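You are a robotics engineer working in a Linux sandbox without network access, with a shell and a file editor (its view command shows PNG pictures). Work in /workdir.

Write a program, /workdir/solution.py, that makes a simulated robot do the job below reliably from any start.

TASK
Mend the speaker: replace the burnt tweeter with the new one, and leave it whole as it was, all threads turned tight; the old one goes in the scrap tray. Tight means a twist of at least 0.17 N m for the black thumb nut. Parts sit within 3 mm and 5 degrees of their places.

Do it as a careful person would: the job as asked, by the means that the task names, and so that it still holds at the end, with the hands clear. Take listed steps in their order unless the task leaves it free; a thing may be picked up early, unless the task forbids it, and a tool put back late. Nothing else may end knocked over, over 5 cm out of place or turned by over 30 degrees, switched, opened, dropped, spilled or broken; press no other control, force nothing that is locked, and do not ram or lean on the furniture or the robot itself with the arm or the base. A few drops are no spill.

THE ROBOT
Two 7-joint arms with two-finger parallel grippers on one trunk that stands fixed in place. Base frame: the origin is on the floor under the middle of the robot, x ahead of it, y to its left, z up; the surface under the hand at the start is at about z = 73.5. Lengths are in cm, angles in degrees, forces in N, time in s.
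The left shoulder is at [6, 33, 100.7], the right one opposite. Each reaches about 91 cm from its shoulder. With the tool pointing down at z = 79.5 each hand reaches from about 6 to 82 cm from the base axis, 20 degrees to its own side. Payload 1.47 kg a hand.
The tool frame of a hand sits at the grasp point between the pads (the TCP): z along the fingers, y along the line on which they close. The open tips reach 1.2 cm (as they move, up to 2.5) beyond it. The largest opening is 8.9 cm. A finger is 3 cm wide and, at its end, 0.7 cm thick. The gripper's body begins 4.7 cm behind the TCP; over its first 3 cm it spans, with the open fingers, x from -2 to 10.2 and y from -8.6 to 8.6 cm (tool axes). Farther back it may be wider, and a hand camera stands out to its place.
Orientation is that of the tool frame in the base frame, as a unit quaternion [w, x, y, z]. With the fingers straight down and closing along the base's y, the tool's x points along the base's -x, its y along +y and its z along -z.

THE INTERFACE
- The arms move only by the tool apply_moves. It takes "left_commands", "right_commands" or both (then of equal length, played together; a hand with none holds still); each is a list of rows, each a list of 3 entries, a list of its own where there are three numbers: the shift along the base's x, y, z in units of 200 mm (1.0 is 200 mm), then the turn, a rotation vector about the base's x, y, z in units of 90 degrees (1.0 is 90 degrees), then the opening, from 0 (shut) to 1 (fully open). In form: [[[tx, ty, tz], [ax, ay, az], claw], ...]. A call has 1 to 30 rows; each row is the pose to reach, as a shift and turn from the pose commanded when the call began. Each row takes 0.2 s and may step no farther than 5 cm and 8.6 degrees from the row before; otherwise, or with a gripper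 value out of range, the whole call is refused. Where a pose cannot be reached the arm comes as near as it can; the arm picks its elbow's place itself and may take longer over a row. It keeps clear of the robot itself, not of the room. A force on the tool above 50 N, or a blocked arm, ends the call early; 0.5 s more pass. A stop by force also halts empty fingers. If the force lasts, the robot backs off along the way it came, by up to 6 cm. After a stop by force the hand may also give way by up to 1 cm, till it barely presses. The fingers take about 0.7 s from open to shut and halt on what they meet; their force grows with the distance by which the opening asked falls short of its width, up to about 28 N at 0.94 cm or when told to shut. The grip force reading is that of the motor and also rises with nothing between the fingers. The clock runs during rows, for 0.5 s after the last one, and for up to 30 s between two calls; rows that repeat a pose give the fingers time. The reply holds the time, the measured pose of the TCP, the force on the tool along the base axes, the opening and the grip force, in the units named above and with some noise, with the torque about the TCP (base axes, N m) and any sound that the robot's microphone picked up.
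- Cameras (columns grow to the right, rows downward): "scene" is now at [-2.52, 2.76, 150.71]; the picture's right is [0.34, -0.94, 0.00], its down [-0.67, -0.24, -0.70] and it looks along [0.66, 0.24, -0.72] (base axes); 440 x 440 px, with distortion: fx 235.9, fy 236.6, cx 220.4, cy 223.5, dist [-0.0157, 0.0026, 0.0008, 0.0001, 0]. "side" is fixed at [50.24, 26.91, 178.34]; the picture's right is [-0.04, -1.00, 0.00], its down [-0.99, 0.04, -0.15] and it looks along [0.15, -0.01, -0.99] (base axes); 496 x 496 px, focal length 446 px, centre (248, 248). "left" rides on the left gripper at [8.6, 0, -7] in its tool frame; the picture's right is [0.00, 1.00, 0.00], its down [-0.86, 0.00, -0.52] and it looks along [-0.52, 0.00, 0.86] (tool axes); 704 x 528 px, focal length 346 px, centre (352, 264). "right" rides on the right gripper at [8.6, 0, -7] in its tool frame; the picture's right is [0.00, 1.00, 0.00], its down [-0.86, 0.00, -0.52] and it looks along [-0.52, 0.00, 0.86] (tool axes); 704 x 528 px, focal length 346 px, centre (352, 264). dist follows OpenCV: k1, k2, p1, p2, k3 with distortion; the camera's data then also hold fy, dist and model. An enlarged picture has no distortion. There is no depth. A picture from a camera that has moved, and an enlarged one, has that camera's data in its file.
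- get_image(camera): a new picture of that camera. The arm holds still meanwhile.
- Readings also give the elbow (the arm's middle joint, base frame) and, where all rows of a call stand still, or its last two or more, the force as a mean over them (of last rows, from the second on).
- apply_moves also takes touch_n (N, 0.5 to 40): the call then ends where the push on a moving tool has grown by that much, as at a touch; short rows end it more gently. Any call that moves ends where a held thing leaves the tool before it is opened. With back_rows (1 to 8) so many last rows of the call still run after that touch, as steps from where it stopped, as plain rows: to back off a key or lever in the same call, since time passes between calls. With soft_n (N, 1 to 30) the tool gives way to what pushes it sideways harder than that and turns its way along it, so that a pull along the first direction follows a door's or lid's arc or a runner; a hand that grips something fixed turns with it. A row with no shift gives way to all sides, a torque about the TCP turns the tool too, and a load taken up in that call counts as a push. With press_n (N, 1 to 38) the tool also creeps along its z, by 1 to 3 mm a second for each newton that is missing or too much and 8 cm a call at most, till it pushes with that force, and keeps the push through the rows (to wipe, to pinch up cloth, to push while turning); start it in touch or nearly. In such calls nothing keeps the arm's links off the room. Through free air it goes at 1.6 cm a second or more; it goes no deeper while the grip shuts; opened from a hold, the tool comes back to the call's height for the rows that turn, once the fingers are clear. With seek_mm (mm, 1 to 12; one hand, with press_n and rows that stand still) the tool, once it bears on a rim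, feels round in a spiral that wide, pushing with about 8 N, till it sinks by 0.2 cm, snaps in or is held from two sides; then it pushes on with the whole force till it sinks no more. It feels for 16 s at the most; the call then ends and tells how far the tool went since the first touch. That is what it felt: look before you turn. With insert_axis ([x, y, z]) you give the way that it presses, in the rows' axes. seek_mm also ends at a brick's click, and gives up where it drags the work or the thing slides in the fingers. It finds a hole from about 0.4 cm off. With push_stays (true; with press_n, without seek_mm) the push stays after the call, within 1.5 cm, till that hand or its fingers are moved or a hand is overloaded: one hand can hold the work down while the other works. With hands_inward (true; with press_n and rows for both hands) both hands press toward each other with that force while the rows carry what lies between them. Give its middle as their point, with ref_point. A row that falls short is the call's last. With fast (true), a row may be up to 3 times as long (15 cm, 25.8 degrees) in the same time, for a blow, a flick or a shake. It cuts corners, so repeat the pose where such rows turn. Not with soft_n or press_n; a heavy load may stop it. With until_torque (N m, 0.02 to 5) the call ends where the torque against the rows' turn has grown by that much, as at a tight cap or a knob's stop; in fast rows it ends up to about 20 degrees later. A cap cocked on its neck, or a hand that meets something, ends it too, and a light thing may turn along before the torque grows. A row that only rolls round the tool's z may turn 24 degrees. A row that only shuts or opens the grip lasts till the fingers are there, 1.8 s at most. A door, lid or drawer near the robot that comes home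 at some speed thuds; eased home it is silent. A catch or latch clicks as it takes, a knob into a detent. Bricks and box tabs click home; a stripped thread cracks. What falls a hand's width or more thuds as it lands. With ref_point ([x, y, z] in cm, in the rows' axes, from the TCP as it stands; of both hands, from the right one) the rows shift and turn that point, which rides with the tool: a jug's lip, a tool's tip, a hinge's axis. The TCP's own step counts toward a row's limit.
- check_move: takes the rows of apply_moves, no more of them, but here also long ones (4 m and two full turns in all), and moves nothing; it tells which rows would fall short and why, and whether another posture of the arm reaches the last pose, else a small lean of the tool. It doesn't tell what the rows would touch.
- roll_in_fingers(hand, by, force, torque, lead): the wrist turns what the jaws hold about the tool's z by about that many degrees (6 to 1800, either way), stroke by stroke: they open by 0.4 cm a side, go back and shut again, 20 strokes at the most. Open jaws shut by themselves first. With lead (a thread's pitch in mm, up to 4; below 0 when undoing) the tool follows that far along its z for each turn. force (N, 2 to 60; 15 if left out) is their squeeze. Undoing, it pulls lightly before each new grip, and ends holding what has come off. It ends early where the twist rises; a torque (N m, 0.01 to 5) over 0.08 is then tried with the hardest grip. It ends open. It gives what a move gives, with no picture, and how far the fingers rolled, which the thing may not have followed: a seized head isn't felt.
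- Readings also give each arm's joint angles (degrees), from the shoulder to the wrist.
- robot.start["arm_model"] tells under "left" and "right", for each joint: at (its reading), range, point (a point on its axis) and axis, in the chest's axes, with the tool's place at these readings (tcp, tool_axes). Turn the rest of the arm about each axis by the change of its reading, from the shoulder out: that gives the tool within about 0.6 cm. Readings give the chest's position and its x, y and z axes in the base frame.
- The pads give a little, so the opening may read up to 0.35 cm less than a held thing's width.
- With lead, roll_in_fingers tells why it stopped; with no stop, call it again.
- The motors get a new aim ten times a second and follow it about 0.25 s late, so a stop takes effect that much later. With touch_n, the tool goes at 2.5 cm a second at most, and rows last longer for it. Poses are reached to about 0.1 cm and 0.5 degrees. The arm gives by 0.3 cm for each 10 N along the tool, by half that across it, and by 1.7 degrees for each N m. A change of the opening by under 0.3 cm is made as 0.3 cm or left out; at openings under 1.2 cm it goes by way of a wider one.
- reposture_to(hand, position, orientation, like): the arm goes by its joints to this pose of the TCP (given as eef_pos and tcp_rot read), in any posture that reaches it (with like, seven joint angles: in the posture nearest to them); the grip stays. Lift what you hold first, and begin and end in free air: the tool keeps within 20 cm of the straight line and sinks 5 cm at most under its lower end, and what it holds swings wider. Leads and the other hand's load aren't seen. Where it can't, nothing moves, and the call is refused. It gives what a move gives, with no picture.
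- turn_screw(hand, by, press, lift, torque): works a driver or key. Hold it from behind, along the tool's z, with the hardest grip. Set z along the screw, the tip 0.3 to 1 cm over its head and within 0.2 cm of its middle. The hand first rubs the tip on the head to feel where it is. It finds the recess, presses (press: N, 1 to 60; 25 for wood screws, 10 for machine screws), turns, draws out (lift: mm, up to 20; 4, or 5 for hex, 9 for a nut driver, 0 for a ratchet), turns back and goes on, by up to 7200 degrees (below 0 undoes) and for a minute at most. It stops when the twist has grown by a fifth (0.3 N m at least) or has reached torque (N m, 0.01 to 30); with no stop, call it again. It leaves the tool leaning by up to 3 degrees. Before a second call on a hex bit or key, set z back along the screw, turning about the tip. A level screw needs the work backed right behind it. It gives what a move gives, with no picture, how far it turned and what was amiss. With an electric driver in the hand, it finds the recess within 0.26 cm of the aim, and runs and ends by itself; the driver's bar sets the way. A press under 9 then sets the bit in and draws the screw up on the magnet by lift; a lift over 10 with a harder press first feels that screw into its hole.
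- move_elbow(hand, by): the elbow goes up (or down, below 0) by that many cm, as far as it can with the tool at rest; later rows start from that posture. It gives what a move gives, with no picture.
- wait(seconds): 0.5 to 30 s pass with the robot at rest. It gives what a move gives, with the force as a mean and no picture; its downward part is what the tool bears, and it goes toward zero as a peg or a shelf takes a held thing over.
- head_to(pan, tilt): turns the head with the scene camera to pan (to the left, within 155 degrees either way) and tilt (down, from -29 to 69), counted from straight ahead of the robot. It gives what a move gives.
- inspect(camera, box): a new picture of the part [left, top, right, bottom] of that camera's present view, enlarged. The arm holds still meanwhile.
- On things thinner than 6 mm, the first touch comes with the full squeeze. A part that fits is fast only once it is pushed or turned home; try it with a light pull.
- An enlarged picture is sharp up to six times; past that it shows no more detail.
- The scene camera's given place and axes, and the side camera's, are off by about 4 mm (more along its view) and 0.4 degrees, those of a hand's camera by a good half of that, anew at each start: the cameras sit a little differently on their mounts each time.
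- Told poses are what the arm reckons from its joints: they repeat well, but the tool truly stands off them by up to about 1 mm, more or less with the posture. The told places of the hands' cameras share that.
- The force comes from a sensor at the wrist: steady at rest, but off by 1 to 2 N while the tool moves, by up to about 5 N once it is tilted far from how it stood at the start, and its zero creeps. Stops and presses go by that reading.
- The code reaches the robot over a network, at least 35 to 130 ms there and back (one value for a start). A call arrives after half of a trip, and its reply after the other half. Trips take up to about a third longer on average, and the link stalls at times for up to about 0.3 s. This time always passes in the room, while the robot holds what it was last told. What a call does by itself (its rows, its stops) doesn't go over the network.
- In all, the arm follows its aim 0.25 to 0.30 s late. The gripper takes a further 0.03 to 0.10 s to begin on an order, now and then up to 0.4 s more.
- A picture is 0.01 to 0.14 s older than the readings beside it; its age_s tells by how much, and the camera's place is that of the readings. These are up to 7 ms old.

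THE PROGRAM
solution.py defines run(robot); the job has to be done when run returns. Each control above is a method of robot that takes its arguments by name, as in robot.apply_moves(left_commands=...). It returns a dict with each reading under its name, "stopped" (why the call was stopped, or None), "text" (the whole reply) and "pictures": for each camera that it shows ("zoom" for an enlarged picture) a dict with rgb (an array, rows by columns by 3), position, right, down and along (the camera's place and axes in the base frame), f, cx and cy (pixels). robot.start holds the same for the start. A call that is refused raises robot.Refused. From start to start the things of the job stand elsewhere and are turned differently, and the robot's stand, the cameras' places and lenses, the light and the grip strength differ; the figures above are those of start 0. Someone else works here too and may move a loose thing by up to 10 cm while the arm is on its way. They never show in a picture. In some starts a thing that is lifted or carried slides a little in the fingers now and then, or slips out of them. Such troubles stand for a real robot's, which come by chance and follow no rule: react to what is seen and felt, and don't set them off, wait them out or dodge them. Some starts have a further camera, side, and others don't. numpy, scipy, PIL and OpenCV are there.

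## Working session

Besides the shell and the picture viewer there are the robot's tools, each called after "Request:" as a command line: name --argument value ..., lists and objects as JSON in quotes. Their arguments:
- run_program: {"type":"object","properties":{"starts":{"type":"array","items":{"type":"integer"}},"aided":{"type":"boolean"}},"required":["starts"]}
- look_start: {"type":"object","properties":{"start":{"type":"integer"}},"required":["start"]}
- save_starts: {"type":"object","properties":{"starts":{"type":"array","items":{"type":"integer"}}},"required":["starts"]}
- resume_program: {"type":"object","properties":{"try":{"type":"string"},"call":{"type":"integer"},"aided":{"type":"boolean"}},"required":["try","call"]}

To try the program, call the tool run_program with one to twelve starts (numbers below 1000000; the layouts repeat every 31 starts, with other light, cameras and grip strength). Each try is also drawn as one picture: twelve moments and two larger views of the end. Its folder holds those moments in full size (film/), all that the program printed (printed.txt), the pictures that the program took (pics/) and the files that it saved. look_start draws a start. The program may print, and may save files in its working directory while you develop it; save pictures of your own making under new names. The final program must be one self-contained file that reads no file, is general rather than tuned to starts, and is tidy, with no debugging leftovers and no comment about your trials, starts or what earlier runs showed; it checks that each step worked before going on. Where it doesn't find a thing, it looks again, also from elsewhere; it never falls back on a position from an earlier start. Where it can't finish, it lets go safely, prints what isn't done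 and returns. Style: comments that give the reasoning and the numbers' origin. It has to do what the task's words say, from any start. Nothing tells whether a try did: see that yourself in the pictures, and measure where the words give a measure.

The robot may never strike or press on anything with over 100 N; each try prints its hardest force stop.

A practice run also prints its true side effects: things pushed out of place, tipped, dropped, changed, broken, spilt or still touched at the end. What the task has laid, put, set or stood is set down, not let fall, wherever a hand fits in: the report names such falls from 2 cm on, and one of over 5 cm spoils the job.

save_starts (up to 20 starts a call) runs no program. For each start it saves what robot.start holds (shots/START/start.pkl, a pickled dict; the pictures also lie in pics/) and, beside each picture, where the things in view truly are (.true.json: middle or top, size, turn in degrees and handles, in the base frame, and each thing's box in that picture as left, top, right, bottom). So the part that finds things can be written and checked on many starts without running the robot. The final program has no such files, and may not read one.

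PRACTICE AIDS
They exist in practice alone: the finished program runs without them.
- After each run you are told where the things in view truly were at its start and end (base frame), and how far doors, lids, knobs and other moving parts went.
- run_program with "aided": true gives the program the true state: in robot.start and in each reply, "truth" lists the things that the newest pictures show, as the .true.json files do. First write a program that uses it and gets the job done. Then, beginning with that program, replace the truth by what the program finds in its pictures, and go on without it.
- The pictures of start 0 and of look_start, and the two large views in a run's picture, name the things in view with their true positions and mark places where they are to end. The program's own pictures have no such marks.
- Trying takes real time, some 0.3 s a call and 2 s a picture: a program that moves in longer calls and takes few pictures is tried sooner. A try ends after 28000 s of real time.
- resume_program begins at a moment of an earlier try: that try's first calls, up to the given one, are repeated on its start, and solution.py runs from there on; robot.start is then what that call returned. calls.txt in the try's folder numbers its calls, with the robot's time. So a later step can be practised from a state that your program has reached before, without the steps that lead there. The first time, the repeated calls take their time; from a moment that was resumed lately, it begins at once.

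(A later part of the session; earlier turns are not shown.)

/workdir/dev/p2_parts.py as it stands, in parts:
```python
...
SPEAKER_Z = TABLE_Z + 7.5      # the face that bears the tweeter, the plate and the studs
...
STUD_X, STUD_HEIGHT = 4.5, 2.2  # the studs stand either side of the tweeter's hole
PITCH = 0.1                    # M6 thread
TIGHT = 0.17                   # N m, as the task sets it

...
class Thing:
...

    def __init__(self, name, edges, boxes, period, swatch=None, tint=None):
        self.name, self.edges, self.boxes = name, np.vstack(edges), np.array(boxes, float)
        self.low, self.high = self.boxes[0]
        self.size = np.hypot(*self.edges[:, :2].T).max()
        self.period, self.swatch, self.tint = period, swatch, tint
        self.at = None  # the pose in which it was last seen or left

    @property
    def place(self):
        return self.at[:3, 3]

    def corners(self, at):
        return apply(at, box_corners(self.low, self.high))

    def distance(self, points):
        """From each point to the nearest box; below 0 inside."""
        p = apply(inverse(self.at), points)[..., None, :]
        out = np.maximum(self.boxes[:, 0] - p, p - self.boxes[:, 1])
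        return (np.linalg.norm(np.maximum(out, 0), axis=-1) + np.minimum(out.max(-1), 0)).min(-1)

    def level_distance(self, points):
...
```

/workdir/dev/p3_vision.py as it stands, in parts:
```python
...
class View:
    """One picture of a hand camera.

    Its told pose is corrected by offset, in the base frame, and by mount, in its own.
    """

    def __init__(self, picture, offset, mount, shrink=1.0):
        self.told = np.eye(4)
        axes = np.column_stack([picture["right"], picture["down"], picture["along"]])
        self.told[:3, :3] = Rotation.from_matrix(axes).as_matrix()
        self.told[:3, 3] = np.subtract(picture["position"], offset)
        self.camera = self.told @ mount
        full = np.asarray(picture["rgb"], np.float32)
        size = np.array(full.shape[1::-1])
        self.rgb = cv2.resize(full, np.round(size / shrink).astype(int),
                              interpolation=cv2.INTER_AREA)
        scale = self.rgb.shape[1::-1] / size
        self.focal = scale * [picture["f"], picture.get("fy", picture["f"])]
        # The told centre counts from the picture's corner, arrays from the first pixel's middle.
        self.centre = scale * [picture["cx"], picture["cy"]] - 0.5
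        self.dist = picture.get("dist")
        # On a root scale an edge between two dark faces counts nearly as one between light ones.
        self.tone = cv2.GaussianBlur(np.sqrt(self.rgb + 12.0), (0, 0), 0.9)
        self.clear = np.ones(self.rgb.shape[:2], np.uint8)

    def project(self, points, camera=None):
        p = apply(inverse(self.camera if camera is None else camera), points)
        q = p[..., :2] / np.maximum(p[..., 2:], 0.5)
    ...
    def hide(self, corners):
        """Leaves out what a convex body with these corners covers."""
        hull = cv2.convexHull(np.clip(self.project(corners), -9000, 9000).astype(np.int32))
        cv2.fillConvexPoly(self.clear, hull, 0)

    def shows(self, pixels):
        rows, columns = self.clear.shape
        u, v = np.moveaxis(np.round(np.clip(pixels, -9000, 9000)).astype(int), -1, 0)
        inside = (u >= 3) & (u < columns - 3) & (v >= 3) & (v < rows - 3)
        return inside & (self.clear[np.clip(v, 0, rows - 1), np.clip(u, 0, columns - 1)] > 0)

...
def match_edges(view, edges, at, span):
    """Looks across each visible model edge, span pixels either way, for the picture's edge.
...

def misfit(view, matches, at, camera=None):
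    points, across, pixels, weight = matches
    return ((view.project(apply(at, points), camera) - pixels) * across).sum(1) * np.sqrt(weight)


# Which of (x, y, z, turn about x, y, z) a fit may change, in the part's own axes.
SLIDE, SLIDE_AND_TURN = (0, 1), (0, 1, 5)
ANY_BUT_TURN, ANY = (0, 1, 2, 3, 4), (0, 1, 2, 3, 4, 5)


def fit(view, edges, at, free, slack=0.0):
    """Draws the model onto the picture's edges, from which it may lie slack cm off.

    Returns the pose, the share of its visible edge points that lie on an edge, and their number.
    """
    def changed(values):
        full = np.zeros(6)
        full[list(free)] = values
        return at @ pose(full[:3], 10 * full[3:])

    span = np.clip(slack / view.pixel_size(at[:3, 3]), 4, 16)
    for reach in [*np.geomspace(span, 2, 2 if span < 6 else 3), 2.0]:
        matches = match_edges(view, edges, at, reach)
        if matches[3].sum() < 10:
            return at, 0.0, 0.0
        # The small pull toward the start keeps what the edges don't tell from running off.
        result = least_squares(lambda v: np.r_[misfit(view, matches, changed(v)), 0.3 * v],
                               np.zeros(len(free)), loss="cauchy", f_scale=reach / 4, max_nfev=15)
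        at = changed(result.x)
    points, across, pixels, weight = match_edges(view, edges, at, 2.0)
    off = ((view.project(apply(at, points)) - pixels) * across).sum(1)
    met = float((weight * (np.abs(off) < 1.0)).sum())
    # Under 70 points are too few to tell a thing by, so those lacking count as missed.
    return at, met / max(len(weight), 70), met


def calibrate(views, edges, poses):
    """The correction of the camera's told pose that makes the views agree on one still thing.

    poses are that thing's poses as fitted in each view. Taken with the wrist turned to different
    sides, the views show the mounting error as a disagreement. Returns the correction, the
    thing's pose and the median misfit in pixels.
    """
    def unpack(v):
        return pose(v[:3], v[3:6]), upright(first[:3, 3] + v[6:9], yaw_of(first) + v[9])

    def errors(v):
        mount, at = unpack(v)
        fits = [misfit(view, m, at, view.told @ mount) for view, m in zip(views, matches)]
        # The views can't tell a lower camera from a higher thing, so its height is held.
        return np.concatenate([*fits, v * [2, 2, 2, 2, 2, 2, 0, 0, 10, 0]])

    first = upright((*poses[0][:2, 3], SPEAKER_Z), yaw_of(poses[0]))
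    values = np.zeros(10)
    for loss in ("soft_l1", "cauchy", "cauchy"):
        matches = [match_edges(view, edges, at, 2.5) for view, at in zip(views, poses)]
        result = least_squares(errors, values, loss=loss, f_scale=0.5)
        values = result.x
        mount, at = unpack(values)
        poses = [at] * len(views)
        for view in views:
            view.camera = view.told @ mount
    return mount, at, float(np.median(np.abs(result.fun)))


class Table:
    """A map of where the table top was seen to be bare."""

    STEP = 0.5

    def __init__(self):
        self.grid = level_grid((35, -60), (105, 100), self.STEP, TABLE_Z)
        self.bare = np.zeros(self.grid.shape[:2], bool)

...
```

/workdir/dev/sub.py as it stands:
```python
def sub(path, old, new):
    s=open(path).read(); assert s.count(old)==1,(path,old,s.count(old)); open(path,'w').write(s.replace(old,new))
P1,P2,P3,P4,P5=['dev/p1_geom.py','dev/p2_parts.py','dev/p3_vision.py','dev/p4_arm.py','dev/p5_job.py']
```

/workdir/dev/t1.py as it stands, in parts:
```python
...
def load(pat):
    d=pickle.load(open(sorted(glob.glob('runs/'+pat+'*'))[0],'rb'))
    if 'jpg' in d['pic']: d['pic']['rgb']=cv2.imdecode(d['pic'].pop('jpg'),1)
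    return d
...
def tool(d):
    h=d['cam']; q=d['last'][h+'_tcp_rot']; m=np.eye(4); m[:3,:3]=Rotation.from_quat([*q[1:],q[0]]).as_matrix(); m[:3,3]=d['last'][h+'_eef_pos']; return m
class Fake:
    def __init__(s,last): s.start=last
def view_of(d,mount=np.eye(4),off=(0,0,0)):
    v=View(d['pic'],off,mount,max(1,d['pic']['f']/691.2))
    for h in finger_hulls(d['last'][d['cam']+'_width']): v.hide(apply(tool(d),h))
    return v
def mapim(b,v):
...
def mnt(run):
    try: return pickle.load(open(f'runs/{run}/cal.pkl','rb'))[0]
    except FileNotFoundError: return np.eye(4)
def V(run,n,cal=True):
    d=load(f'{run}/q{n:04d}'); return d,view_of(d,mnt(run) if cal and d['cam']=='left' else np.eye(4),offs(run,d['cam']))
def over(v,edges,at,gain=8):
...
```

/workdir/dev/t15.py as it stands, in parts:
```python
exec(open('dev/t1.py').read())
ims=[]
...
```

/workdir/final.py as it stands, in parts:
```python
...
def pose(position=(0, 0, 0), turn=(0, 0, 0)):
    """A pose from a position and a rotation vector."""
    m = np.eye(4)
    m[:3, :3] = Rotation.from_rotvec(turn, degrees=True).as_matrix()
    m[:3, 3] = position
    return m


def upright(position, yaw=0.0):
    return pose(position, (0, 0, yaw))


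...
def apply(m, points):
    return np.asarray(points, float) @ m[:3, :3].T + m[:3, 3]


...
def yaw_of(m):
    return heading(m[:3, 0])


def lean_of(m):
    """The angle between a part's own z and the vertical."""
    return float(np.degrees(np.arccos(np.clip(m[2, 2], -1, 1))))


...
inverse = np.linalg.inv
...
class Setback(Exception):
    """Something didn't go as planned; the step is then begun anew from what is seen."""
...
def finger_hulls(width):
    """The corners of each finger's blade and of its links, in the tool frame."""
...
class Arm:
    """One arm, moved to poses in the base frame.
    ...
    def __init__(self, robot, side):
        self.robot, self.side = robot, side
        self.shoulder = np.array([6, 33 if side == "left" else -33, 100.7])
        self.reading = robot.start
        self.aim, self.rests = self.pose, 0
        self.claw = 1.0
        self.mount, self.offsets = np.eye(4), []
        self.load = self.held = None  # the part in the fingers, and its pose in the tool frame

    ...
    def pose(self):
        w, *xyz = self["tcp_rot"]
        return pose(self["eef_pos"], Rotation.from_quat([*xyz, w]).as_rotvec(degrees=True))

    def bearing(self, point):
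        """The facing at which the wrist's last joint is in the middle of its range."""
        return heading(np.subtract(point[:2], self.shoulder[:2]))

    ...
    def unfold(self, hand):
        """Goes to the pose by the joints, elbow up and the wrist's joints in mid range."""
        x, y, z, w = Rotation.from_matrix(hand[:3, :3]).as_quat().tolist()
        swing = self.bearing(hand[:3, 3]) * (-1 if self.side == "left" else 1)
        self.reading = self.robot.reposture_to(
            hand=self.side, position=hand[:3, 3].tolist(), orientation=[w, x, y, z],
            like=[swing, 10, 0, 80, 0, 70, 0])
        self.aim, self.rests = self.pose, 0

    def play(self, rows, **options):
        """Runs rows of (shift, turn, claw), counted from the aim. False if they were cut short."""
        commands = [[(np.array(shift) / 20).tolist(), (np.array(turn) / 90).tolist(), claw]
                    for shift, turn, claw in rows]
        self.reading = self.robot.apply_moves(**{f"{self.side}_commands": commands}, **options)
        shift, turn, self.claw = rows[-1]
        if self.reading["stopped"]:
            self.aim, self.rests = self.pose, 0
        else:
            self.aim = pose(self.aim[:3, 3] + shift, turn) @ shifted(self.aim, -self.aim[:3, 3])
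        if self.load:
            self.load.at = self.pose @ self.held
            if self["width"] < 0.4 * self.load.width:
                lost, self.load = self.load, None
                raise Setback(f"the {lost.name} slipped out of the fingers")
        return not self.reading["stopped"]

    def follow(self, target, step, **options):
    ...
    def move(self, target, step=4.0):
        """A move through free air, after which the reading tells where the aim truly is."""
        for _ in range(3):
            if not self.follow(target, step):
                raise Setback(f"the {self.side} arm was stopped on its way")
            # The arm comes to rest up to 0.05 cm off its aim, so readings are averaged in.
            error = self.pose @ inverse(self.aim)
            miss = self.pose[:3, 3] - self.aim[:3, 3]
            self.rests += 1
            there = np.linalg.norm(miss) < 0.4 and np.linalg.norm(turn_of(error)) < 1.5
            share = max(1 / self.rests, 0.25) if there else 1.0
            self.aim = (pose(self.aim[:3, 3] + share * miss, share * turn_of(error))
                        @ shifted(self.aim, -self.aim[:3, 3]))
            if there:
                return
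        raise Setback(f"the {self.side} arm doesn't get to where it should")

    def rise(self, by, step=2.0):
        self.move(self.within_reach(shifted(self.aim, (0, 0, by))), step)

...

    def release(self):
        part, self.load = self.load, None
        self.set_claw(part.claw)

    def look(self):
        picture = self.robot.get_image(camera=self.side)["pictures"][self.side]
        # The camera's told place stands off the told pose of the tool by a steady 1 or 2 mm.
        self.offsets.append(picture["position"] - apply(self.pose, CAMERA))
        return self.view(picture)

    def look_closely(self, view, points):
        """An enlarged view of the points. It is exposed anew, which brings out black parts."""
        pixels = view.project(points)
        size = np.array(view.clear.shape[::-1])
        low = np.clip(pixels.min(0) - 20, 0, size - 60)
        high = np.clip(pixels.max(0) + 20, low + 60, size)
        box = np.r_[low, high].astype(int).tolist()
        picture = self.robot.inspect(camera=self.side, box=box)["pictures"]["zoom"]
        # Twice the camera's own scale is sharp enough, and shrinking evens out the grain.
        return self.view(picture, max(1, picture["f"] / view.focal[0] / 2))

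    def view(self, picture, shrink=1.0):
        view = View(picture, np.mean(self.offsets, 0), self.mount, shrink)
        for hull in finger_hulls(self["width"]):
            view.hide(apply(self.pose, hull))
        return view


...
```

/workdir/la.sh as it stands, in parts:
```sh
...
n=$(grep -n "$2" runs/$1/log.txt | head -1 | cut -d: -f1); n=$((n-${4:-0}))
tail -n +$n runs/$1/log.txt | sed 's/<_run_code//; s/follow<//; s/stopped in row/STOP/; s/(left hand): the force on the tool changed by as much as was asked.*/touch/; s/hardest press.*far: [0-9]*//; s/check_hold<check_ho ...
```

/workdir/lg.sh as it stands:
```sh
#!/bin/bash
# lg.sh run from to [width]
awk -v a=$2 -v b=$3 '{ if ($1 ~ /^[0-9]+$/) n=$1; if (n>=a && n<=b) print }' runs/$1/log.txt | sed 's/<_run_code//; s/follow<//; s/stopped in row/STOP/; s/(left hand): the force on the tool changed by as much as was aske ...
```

Request:
resume_program --try "013_start8" --call 222 --aided true

```text
start 8: the program ran to its end; ended at 445 s after 5 calls; force stops 0; side effects: none; picture: runs/014_start8/film.png
truly, at the start (base frame, cm): cherry wall speaker middle [70.2, 15.0, 78.3], turned -144.0 degrees; new tweeter middle [73.7, -14.7, 75.1], turned 12.0 degrees; aluminium face plate middle [75.7, 19.0, 81.7], turned -144.0 degrees; black thumb nut middle [73.1, 22.6, 83.1], turned -144.0 degrees; black thumb nut middle [78.3, 15.3, 83.1], turned -144.0 degrees; burnt tweeter middle [75.7, 19.0, 80.8], turned -144.0 degrees; scrap top [66.0, 44.5, 73.9], turned -90.0 degrees
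truly, at the end (base frame, cm): cherry wall speaker middle [66.6, 16.0, 78.3], turned -140.0 degrees; new tweeter middle [71.9, 20.4, 80.8], turned -27.0 degrees; aluminium face plate middle [64.0, 61.6, 74.2], turned -64.0 degrees; black thumb nut middle [55.1, 34.6, 74.2], turned -13.0 degrees; black thumb nut middle [58.2, -7.0, 74.2], turned -53.0 degrees; burnt tweeter middle [66.0, 44.6, 75.5], turned -114.0 degrees; scrap top [66.0, 44.5, 73.9], turned -90.0 degrees; scrap tray middle [66.0, 44.5, 74.7], turned -90.0 degrees; leaflet middle [98.6, -7.0, 86.8], turned 90.0 degrees; leaflet middle [94.2, 57.1, 86.8], turned -92.0 degrees
start 421.6 [71.86, 20.31, 85.14] [0.002, 0.908, -0.42, 0.006] [-0.1, 0.1, -0.8] 4.6 stopped in row 9 (left hand): the force on the tool changed by as much as was asked; the commanded pose now lies on the row's line, as far along as the tool got ["left joints allow a turn about the tool's z of: [150.0, -230.0]", 'hardest press of base, trunk or arm so far: 40 N', 'stops so far: 2', "stopped in row 9 (left hand): the force on the tool changed by as much as was asked; the commanded pose now lies on the row's line, as far along as the tool got"]
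seek 439.9 [71.85, 20.32, 83.56] [0.004, 0.915, -0.404, 0.013] [-3.6, 0.1, 7.3] 4.6 None ["left joints allow a turn about the tool's z of: [150.0, -230.0]", 'the left tool went since the first touch: [-0.01, 0.02, -0.01]', 'hardest press of base, trunk or arm so far: 40 N', 'stops so far: 2']
still 441.2 [71.85, 20.32, 83.56] [0.004, 0.915, -0.403, 0.013] [-3.7, 0.2, 6.8] 4.6 None ["left joints allow a turn about the tool's z of: [150.0, -230.0]", 'hardest press of base, trunk or arm so far: 40 N', 'stops so far: 2']
open 443.5 [71.84, 20.33, 83.55] [0.004, 0.916, -0.402, 0.013] [-0.1, 0.1, 0.4] 6.4 None ["left joints allow a turn about the tool's z of: [150.0, -230.0]", 'hardest press of base, trunk or arm so far: 40 N', 'stops so far: 2']
up 444.6 [71.76, 20.36, 87.15] [0.003, 0.912, -0.41, 0.013] [-0.1, 0.3, 0.0] 6.4 None ["left joints allow a turn about the tool's z of: [150.0, -230.0]", 'hardest press of base, trunk or arm so far: 40 N', 'stops so far: 2']
```

```bash
cd /workdir && grep -h twists runs/013_*/printed.txt; grep -h -o " g [0-9.]* " runs/013_start*/log.txt | sort | uniq -c | sort -k1 -n -r | head -3; for s in 2 8 19 30; do grep -h "is_on_thread" runs/013_start$s/log.txt | sed 's/.*F \[//; s/\].*//' | awk -F', ' '{printf "%s ", $3}'; echo; done; grep -h "held" runs/013_start19/log.txt | cut -c1-150
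```

```text
twists [0.05 0.12 0.15 0.23 0.13 0.05 0.2  0.24 0.2 ]
twists [0.1  0.1  0.17 0.28 0.12 0.13 0.14 0.26 0.12]
twists [0.11 0.09 0.17 0.19 0.23 0.1  0.03 0.26 0.11]
twists [0.1  0.05 0.16 0.24 0.22 0.12 0.1  0.28 0.2 ]
twists [0.07 0.04 0.18 0.23 0.2  0.15 0.07 0.25 0.21]
twists [0.16 0.03 0.23 0.23 0.16 0.12 0.12 0.35 0.18]
twists [0.11 0.05 0.03 0.15 0.31 0.13 0.19 0.1  0.26]
twists [0.04 0.12 0.21 0.28 0.25 0.11 0.07 0.17 0.11]
twists [0.26 0.29 0.21 0.11 0.12 0.32 0.17 0.14 0.17]
twists [0.15 0.13 0.18 0.21 0.07 0.05 0.21 0.17 0.13]
twists [0.08 0.16 0.2  0.19 0.12 0.16 0.1  0.25 0.13]
     46  g 0.0 
     35  g 0.1 
     18  g 27.7 
-6.4 0.1 -6.2 0.0 -6.2 0.1 -6.4 0.1 -7.4 0.0 -6.0 -0.2 -6.3 0.1 -5.7 -0.2 -7.0 -0.1 -0.3 -6.5 0.0 -6.5 -0.2 -6.8 -0.3 -6.5 0.1 -4.9 -3.0 -4.2 -0.4 -4.7 0.0 -6.2 -0.1 -6.9 -0.3 -0.3 -1.8 2.1 -3.7 0.8 
-4.3 0.0 -4.1 0.5 -4.1 0.3 -4.4 -0.2 -4.5 0.1 -4.2 0.1 -4.1 0.1 -4.1 -0.2 -4.1 0.1 -0.1 -4.3 0.0 -3.9 0.3 -3.4 0.3 -4.5 0.1 -2.8 0.7 -3.6 0.0 -4.2 0.0 -4.1 -0.1 -4.9 0.2 -0.1 -3.3 0.6 -2.2 2.0 
-6.8 0.1 -7.6 -0.3 -4.4 -0.2 -5.8 0.0 -6.7 0.0 -7.3 -0.4 -5.6 -2.7 -4.7 -0.2 -7.2 -0.2 -0.4 -6.9 -0.2 -6.2 -0.2 -6.0 -3.5 -5.7 -3.5 -5.1 -0.4 -7.0 -0.2 -7.1 -0.4 -6.8 -0.3 -6.9 -0.4 -0.4 -2.8 2.1 
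-6.2 0.1 -4.9 0.1 -6.7 -0.1 -6.2 0.0 -6.0 0.0 -6.2 0.0 -6.0 -0.1 -6.2 -0.1 -5.6 -0.2 -0.3 -4.2 0.2 -2.7 0.1 -4.5 0.1 -4.4 0.2 -4.7 -0.1 -6.7 -0.2 -6.5 0.0 -6.5 0.1 -4.4 0.0 0.0 -3.4 -0.4 -0.5 
    held [-0.11  0.02  2.8 ] [ 0.01 -0.   -1.  ] [0.86, 0.86, 0.33]
    held [-0.12 -0.01  2.81] [-0.  0. -1.] [0.89, 0.89, 0.31]
    held [-0.07 -0.    2.46] [ 0.    0.01 -1.  ] [0.87, 0.87, 0.32]
    held [-0.1   0.    2.55] [ 0.01 -0.   -1.  ] [0.82, 0.81, 0.36]
    held [-0.15  0.02  2.61] [ 0.2   0.   -0.98] [0.95, 0.95, 0.23]
    held [-0.    0.02  2.54] [ 0.02  0.   -1.  ] [0.87, 0.87, 0.36]
    held [-0.01  0.02  2.38] [ 0.01 -0.01 -1.  ] [0.91, 0.92, 0.38]
    held [-0.06  0.02  2.75] [-0.    0.01 -1.  ] [0.89, 0.89, 0.33]
```

```bash
cd /workdir && cp -r dev dev_013 && cat > /tmp/e1.py <<'E'
exec(open('dev/sub.py').read())
# ---------------- parts
sub(P2, """        self.at = None  # the pose in which it was last seen or left
""", """        self.at = None  # the pose in which it was last seen or left
        self.astray = False  # True from a fall till it is seen again
""")
sub(P2, """PITCH = 0.1                    # M6 thread
""", """NUT_SEAT = 1.4                 # a nut's foot over that face when it bears on the plate
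NUT_START = 2.0                # and when its thread just takes
PITCH = 0.1                    # M6 thread
""")
# ---------------- vision
sub(P3, '''    """One picture of a hand camera.

    Its told pose is corrected by offset, in the base frame, and by mount, in its own.
    """

    def __init__(self, picture, offset, mount, shrink=1.0):
        self.told = np.eye(4)
''', '''    """One picture of an arm's hand camera. It is rough till that camera has been calibrated."""

    def __init__(self, picture, arm, shrink=1.0):
        self.arm, self.rough = arm, arm.mount is None
        self.told = np.eye(4)
''')
sub(P3, '''        self.told[:3, 3] = np.subtract(picture["position"], offset)
        self.camera = self.told @ mount
''', '''        self.told[:3, 3] = picture["position"] - np.mean(arm.offsets, 0)
        self.camera = self.told if self.rough else self.told @ arm.mount
''')
sub(P3, '''        self.clear = np.ones(self.rgb.shape[:2], np.uint8)
''', '''        self.clear = np.ones(self.rgb.shape[:2], np.uint8)
        for hull in finger_hulls(arm["width"]):
            self.hide(apply(arm.pose, hull))
''')
sub(P3, '''def misfit(view, matches, at, camera=None):
    points, across, pixels, weight = matches
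    return ((view.project(apply(at, points), camera) - pixels) * across).sum(1) * np.sqrt(weight)
''', '''def misfit(view, matches, at, scale, camera=None):
    """The pixel errors, so bent that a wrong match beyond scale counts little (Cauchy's loss)."""
    points, across, pixels, weight = matches
    off = ((view.project(apply(at, points), camera) - pixels) * across).sum(1)
    return np.sign(off) * scale * np.sqrt(np.log1p(weight * (off / scale) ** 2))
''')
sub(P3, '''        result = least_squares(lambda v: np.r_[misfit(view, matches, changed(v)), 0.3 * v],
                               np.zeros(len(free)), loss="cauchy", f_scale=reach / 4, max_nfev=15)
''', '''        result = least_squares(
            lambda v: np.r_[misfit(view, matches, changed(v), reach / 4), 0.3 * v],
            np.zeros(len(free)), max_nfev=15)
''')
sub(P3, '''SLIDE, SLIDE_AND_TURN = (0, 1), (0, 1, 5)
ANY_BUT_TURN, ANY = (0, 1, 2, 3, 4), (0, 1, 2, 3, 4, 5)
''', '''SLIDE, LIFT, ROCK, TIP, TURN = (0, 1), (2,), (3,), (4,), (5,)
ANY = SLIDE + LIFT + ROCK + TIP + TURN
''')
s=open(P3).read()
a=s.index('def calibrate('); b=s.index('class Table:')
s=s[:a]+'''def settle(view, thing, guess, slack):
    """Fits the thing standing upright at the height of the guess. Returns what fit returns."""
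    free, z = SLIDE + TURN * bool(thing.period), guess[2, 3]
    at, share, met = loose = fit(view, thing.edges, guess, free, slack)
    if share > 0.2 and view.rough:
        # As told, the camera may stand 0.6 cm too near or too far, which changes the size.
        loose = fit(view, thing.edges, at, free + LIFT, 0.4)
    big = thing.size > 10
    if loose[1] > 0.35 and big:
        # On a big thing even the 1 mm by which the hand's told pose is off shows.
        loose = fit(view, thing.edges, loose[0], ANY)
    if abs(loose[0][2, 3] - z) > 1.3 or lean_of(loose[0]) > 2 or loose[1] < share:
        return at, share, met
    return upright((*loose[0][:2, 3], z), yaw_of(loose[0])) if big else at, *loose[1:]


def calibrate(views, edges, poses):
    """The correction of the camera's told pose that makes the views agree on the speaker.

    poses are the speaker's poses as fitted in each view. Taken with the wrist turned to different
    sides, the views show the mounting error as a disagreement. Returns the correction, the
    speaker's pose and the median misfit in pixels.
    """
    def unpack(v):
        # The views can't tell a lower camera from a higher speaker, so its height is held.
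        return pose(v[:3], v[3:6]), upright((*v[6:8], SPEAKER_Z), v[8])

    def errors(v):
        mount, at = unpack(v)
        fits = [misfit(view, m, at, scale, view.told @ mount) for view, m in zip(views, matches)]
        return np.concatenate([*fits, 2 * v[:6]])

    values = np.r_[np.zeros(6), poses[0][:2, 3], yaw_of(poses[0])]
    for scale in (4, 1, 0.5, 0.5):
        if scale != 1:
            matches = [match_edges(view, edges, at, 2.5) for view, at in zip(views, poses)]
        result = least_squares(errors, values)
        values = result.x
        mount, at = unpack(values)
        poses = [at] * len(views)
        for view in views:
            view.camera = view.told @ mount
    return mount, at, float(np.median(np.abs(result.fun)))


'''+s[b:]
open(P3,'w').write(s)
# ---------------- arm
sub(P4, '''        self.mount, self.offsets = np.eye(4), []
''', '''        self.mount, self.offsets = None, []  # corrections of the camera's told pose
        self.idle = 0.0  # the upward force as last read in free air
''')
sub(P4, '''    def bearing(self, point):''', '''    @property
    def push(self):
        """How hard the hand presses down; below 0 it pulls up."""
        return self["contact_force"][2] - self.idle

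    def bearing(self, point):''')
sub(P4, '''        """Goes to the pose by the joints, elbow up and the wrist's joints in mid range."""
        x, y, z, w''', '''        """Goes to a high pose by the joints, elbow up and the wrist's joints in mid range.

        A straight move close by the shoulder would swing the elbow out sideways, into the wall.
        """
        if self.aim[2, 3] < SPEAKER_Z + 12:  # on that way the hand may sink by 5 cm
            self.rise(SPEAKER_Z + 13 - self.aim[2, 3], 4.0)
        x, y, z, w''')
sub(P4, '''like=[swing, 10, 0, 80, 0, 70, 0])''', '''like=[swing, 0, 0, 100, 0, 70, 0])''')
sub(P4, '''        if self.reading["stopped"]:
            self.aim, self.rests = self.pose, 0
''', '''        stop = self.reading["stopped"] or ""
        if stop or "press_n" in options:
            self.aim, self.rests = self.pose, 0
''')
sub(P4, '''            if self["width"] < 0.4 * self.load.width:
                lost, self.load = self.load, None
                raise Setback(f"the {lost.name} slipped out of the fingers")
        return not self.reading["stopped"]
''', '''            if self["width"] < 0.4 * self.load.width or "left the tool" in stop:
                lost, self.load = self.load, None
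                lost.astray = True
                raise Setback(f"the {lost.name} slipped out of the fingers")
        return not stop
''')
sub(P4, '''            if there:
                return
''', '''            if there:
                self.idle = self["contact_force"][2]
                return
''')
sub(P4, '''    def release(self):
''', '''    def take(self, part):
        """Notes the part as held, a round one with its y along the line on which the pads close."""
        at = part.at if part.period else upright(part.place, yaw_of(self.pose))
        self.load, self.held = part, inverse(self.pose) @ at

    def release(self):
''')
sub(P4, '''        return self.view(picture)
''', '''        return View(picture, self)
''')
sub(P4, '''        return self.view(picture, max(1, picture["f"] / view.focal[0] / 2))

    def view(self, picture, shrink=1.0):
        view = View(picture, np.mean(self.offsets, 0), self.mount, shrink)
        for hull in finger_hulls(self["width"]):
            view.hide(apply(self.pose, hull))
        return view
''', '''        return View(picture, self, max(1, picture["f"] / view.focal[0] / 2))
''')
# t1
sub('dev/t1.py', '''def view_of(d,mount=np.eye(4),off=(0,0,0)):
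    v=View(d['pic'],off,mount,max(1,d['pic']['f']/691.2))
    for h in finger_hulls(d['last'][d['cam']+'_width']): v.hide(apply(tool(d),h))
    return v''', '''def view_of(d,mount=None,off=(0,0,0)):
    a=Arm(Fake(d['last']),d['cam']); a.mount=mount; a.offsets=[np.array(off,float)]
    return View(d['pic'],a,max(1,d['pic']['f']/691.2))''')
sub('dev/t1.py', "except FileNotFoundError: return np.eye(4)", "except FileNotFoundError: return None")
sub('dev/t1.py', "d['cam']=='left' else np.eye(4)", "d['cam']=='left' else None")
E
python /tmp/e1.py && ./lg.sh 013_start1 1 24 170 | grep -v "move<"; ./lg.sh 013_start3 1 24 170 | grep -v "move<"
```

```text
1 t3.0 unfold<survey r [43.97, -39.62, 105.97] f-0.1 l10.0 F [0.1, 0.2, 0.0] T -0.01 w 8.88 g 0.1
2 t6.8 unfold<survey l [60.43, 21.11, 115.98] f-12.2 l19.8 F [-0.1, -0.2, -0.3] T 0.01 w 8.88 g 0.0
4 get_image look<look_out<survey
    see speaker 42 True [61.86 26.46 81.  ] 49.5 [0.99, 0.99, 0.74, 0.73] TRUE [([62.1, 26.0, 81.7], -40.0, 0)]
    see scrap tray 42 True [65.65 44.95 73.5 ] -0.6 [0.95, 0.88, 0.69] TRUE []
    see new tweeter 42 True [57.01  2.09 75.3 ] 0.0 [0.86, 0.85, 0.85, 0.85] TRUE [([57.4, 1.5, 75.1], 39.0, 0)]
6 get_image look<look_out<survey
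    see speaker 42 True [61.6  26.14 81.  ] 49.6 [0.97, 0.97, 0.96, 0.96] TRUE [([62.1, 26.0, 81.7], -40.0, 0)]
## Done: find the speaker, the tray and the new tweeter.
7 t17.8 set_claw<study_speaker l [58.56, 50.24, 105.95] f18.3 l20.2 F [-0.2, -0.5, -0.5] T 0.02 w 8.88 g 0.0
9 get_image look<study_speaker
    see speaker 1.5 True [61.96 26.48 81.  ] 49.4 [0.99, 0.67, 0.25] TRUE [([62.1, 26.0, 81.7], -40.0, 0)]
11 get_image look<study_speaker
    see speaker 1.5 True [62.55 26.28 81.  ] 49.5 [0.95, 0.56, 0.2] TRUE [([62.1, 26.0, 81.7], -40.0, 0)]
13 get_image look<study_speaker
    see speaker 1.5 True [61.9  26.36 81.  ] 49.5 [0.99, 0.94, 0.18] TRUE [([62.1, 26.0, 81.7], -40.0, 0)]
15 get_image look<study_speaker
    see speaker 1.5 True [61.83 25.77 81.  ] 49.5 [0.96, 0.59, 0.19] TRUE [([62.1, 26.0, 81.7], -40.0, 0)]
17 get_image look<study_speaker
    see speaker 1.5 True [61.95 26.36 81.  ] 49.4 [0.97, 0.57, 0.15] TRUE [([62.1, 26.0, 81.7], -40.0, 0)]
    cal [ 0.25  0.66 -1.48] [ 0.32  0.2  -0.23] [62.18 26.03 82.69] 49.76083423470606 0.23336539091954592
## Done: measure the speaker.
18 t36.0 set_claw<approach<unscrew<take_off_nut l [61.86, 25.74, 89.02] f-7.1 l0.3 F [0.0, 0.0, -0.2] T 0.0 w 3.95 g 0.1
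20 get_image look<approach<unscrew<take_off_nut
    see speaker 1.5 False [0.41, 0.37] TRUE [([62.1, 26.0, 81.7], -40.0, 0)]
    see speaker 13 False [0.42, 0.37, 0.22, 0.22] TRUE [([62.1, 26.0, 81.7], -40.0, 0)]
    see near nut 1.5 True [59.26 22.6  84.1 ] 0.0 [0.9, 0.9, 0.6, 0.5] TRUE [([59.2, 22.5, 83.1], -40.0, 0), ([65.0, 29.4, 83.1], -40.0, 0)]
22 get_image look<approach<unscrew<take_off_nut
    see speaker 1.5 False [0.47, 0.44] TRUE [([62.1, 26.0, 81.7], -40.0, 0)]
    see speaker 13 True [63.04 23.79 81.  ] 49.7 [0.64, 0.59, 0.29, 0.23] TRUE [([62.1, 26.0, 81.7], -40.0, 0)]
    see near nut 1.5 False [0.56, 0.4, 0.35, 0.34] TRUE [([59.2, 22.5, 83.1], -40.0, 0), ([65.0, 29.4, 83.1], -40.0, 0)]
    see near nut 13 False [0.5, 0.44, 0.44, 0.44] TRUE [([59.2, 22.5, 83.1], -40.0, 0), ([65.0, 29.4, 83.1], -40.0, 0)]
24 get_image look<look_out<hunt<approach<unscrew<take_off_nut
    see speaker 1.5 False [0.62, 0.38, 0.2] TRUE [([62.1, 26.0, 81.7], -40.0, 0)]
    see speaker 13 False [0.56, 0.53, 0.29, 0.2] TRUE [([62.1, 26.0, 81.7], -40.0, 0)]
    see near nut 24.0 False [0.66, 0.62, 0.59, 0.54] TRUE [([59.2, 22.5, 83.1], -40.0, 0), ([65.0, 29.4, 83.1], -40.0, 0)]
1 t3.0 unfold<survey r [44.06, -39.64, 105.97] f-0.3 l9.9 F [0.0, -0.1, 0.2] T -0.01 w 8.87 g 0.0
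2 t6.8 unfold<survey l [60.46, 21.21, 115.96] f-12.3 l20.0 F [0.2, -0.1, -0.1] T 0.01 w 8.87 g 0.0
4 get_image look<look_out<survey
    see speaker 42 True [66.94 14.36 81.  ] 16.3 [0.99, 0.74, 0.64, 0.54] TRUE [([67.0, 14.4, 81.7], -74.0, 0)]
    see scrap tray 42 True [65.82 39.1  73.5 ] -0.2 [0.94, 0.62, 0.51] TRUE []
    see new tweeter 42 True [53.52 -1.06 75.3 ] 0.0 [0.89, 0.89, 0.89, 0.88] TRUE [([53.5, -1.3, 75.1], 57.0, 0)]
6 get_image look<look_out<survey
    see speaker 42 True [66.91 14.38 81.  ] 16.6 [0.75, 0.64, 0.42, 0.41] TRUE [([67.0, 14.4, 81.7], -74.0, 0)]
## Done: find the speaker, the tray and the new tweeter.
7 t17.2 set_claw<study_speaker l [58.57, 50.19, 105.98] f18.1 l19.9 F [0.4, -0.3, 0.0] T 0.01 w 8.87 g 0.1
9 get_image look<study_speaker
    see speaker 1.5 False [0.53, 0.48, 0.41, 0.39] TRUE [([67.0, 14.4, 81.7], -74.0, 0)]
    see speaker 13 False [0.53, 0.49, 0.41, 0.39] TRUE [([67.0, 14.4, 81.7], -74.0, 0)]
11 get_image look<look_out<hunt<study_speaker
    see speaker 24.0 False [0.31, 0.28, 0.27, 0.25] TRUE [([67.0, 14.4, 81.7], -74.0, 0)]
13 get_image look<look_out<hunt<study_speaker
    see speaker 24.0 False [0.63, 0.58, 0.54, 0.53] TRUE [([67.0, 14.4, 81.7], -74.0, 0)]
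15 get_image look<look_out<hunt<study_speaker
    see speaker 24.0 False [0.54, 0.43, 0.27, 0.26] TRUE [([67.0, 14.4, 81.7], -74.0, 0)]
17 get_image look<look_out<hunt<study_speaker
    see speaker 41.6 True [66.91 14.36 81.  ] 16.3 [0.99, 0.99, 0.55, 0.54] TRUE [([67.0, 14.4, 81.7], -74.0, 0)]
## Trouble: the speaker isn't where it was.
18 t31.1 set_claw<study_speaker l [60.42, 21.17, 116.05] f-12.4 l20.1 F [0.1, -0.1, 0.3] T 0.01 w 8.87 g 0.0
20 get_image look<study_speaker
    see speaker 1.5 False [0.53, 0.48, 0.42, 0.39] TRUE [([67.0, 14.4, 81.7], -74.0, 0)]
    see speaker 13 False [0.53, 0.49, 0.41, 0.39] TRUE [([67.0, 14.4, 81.7], -74.0, 0)]
22 get_image look<look_out<hunt<study_speaker
    see speaker 24.0 False [0.64, 0.47, 0.41, 0.41] TRUE [([67.0, 14.4, 81.7], -74.0, 0)]
24 get_image look<look_out<hunt<study_speaker
    see speaker 24.0 False [0.67, 0.66, 0.51, 0.4] TRUE [([67.0, 14.4, 81.7], -74.0, 0)]
```

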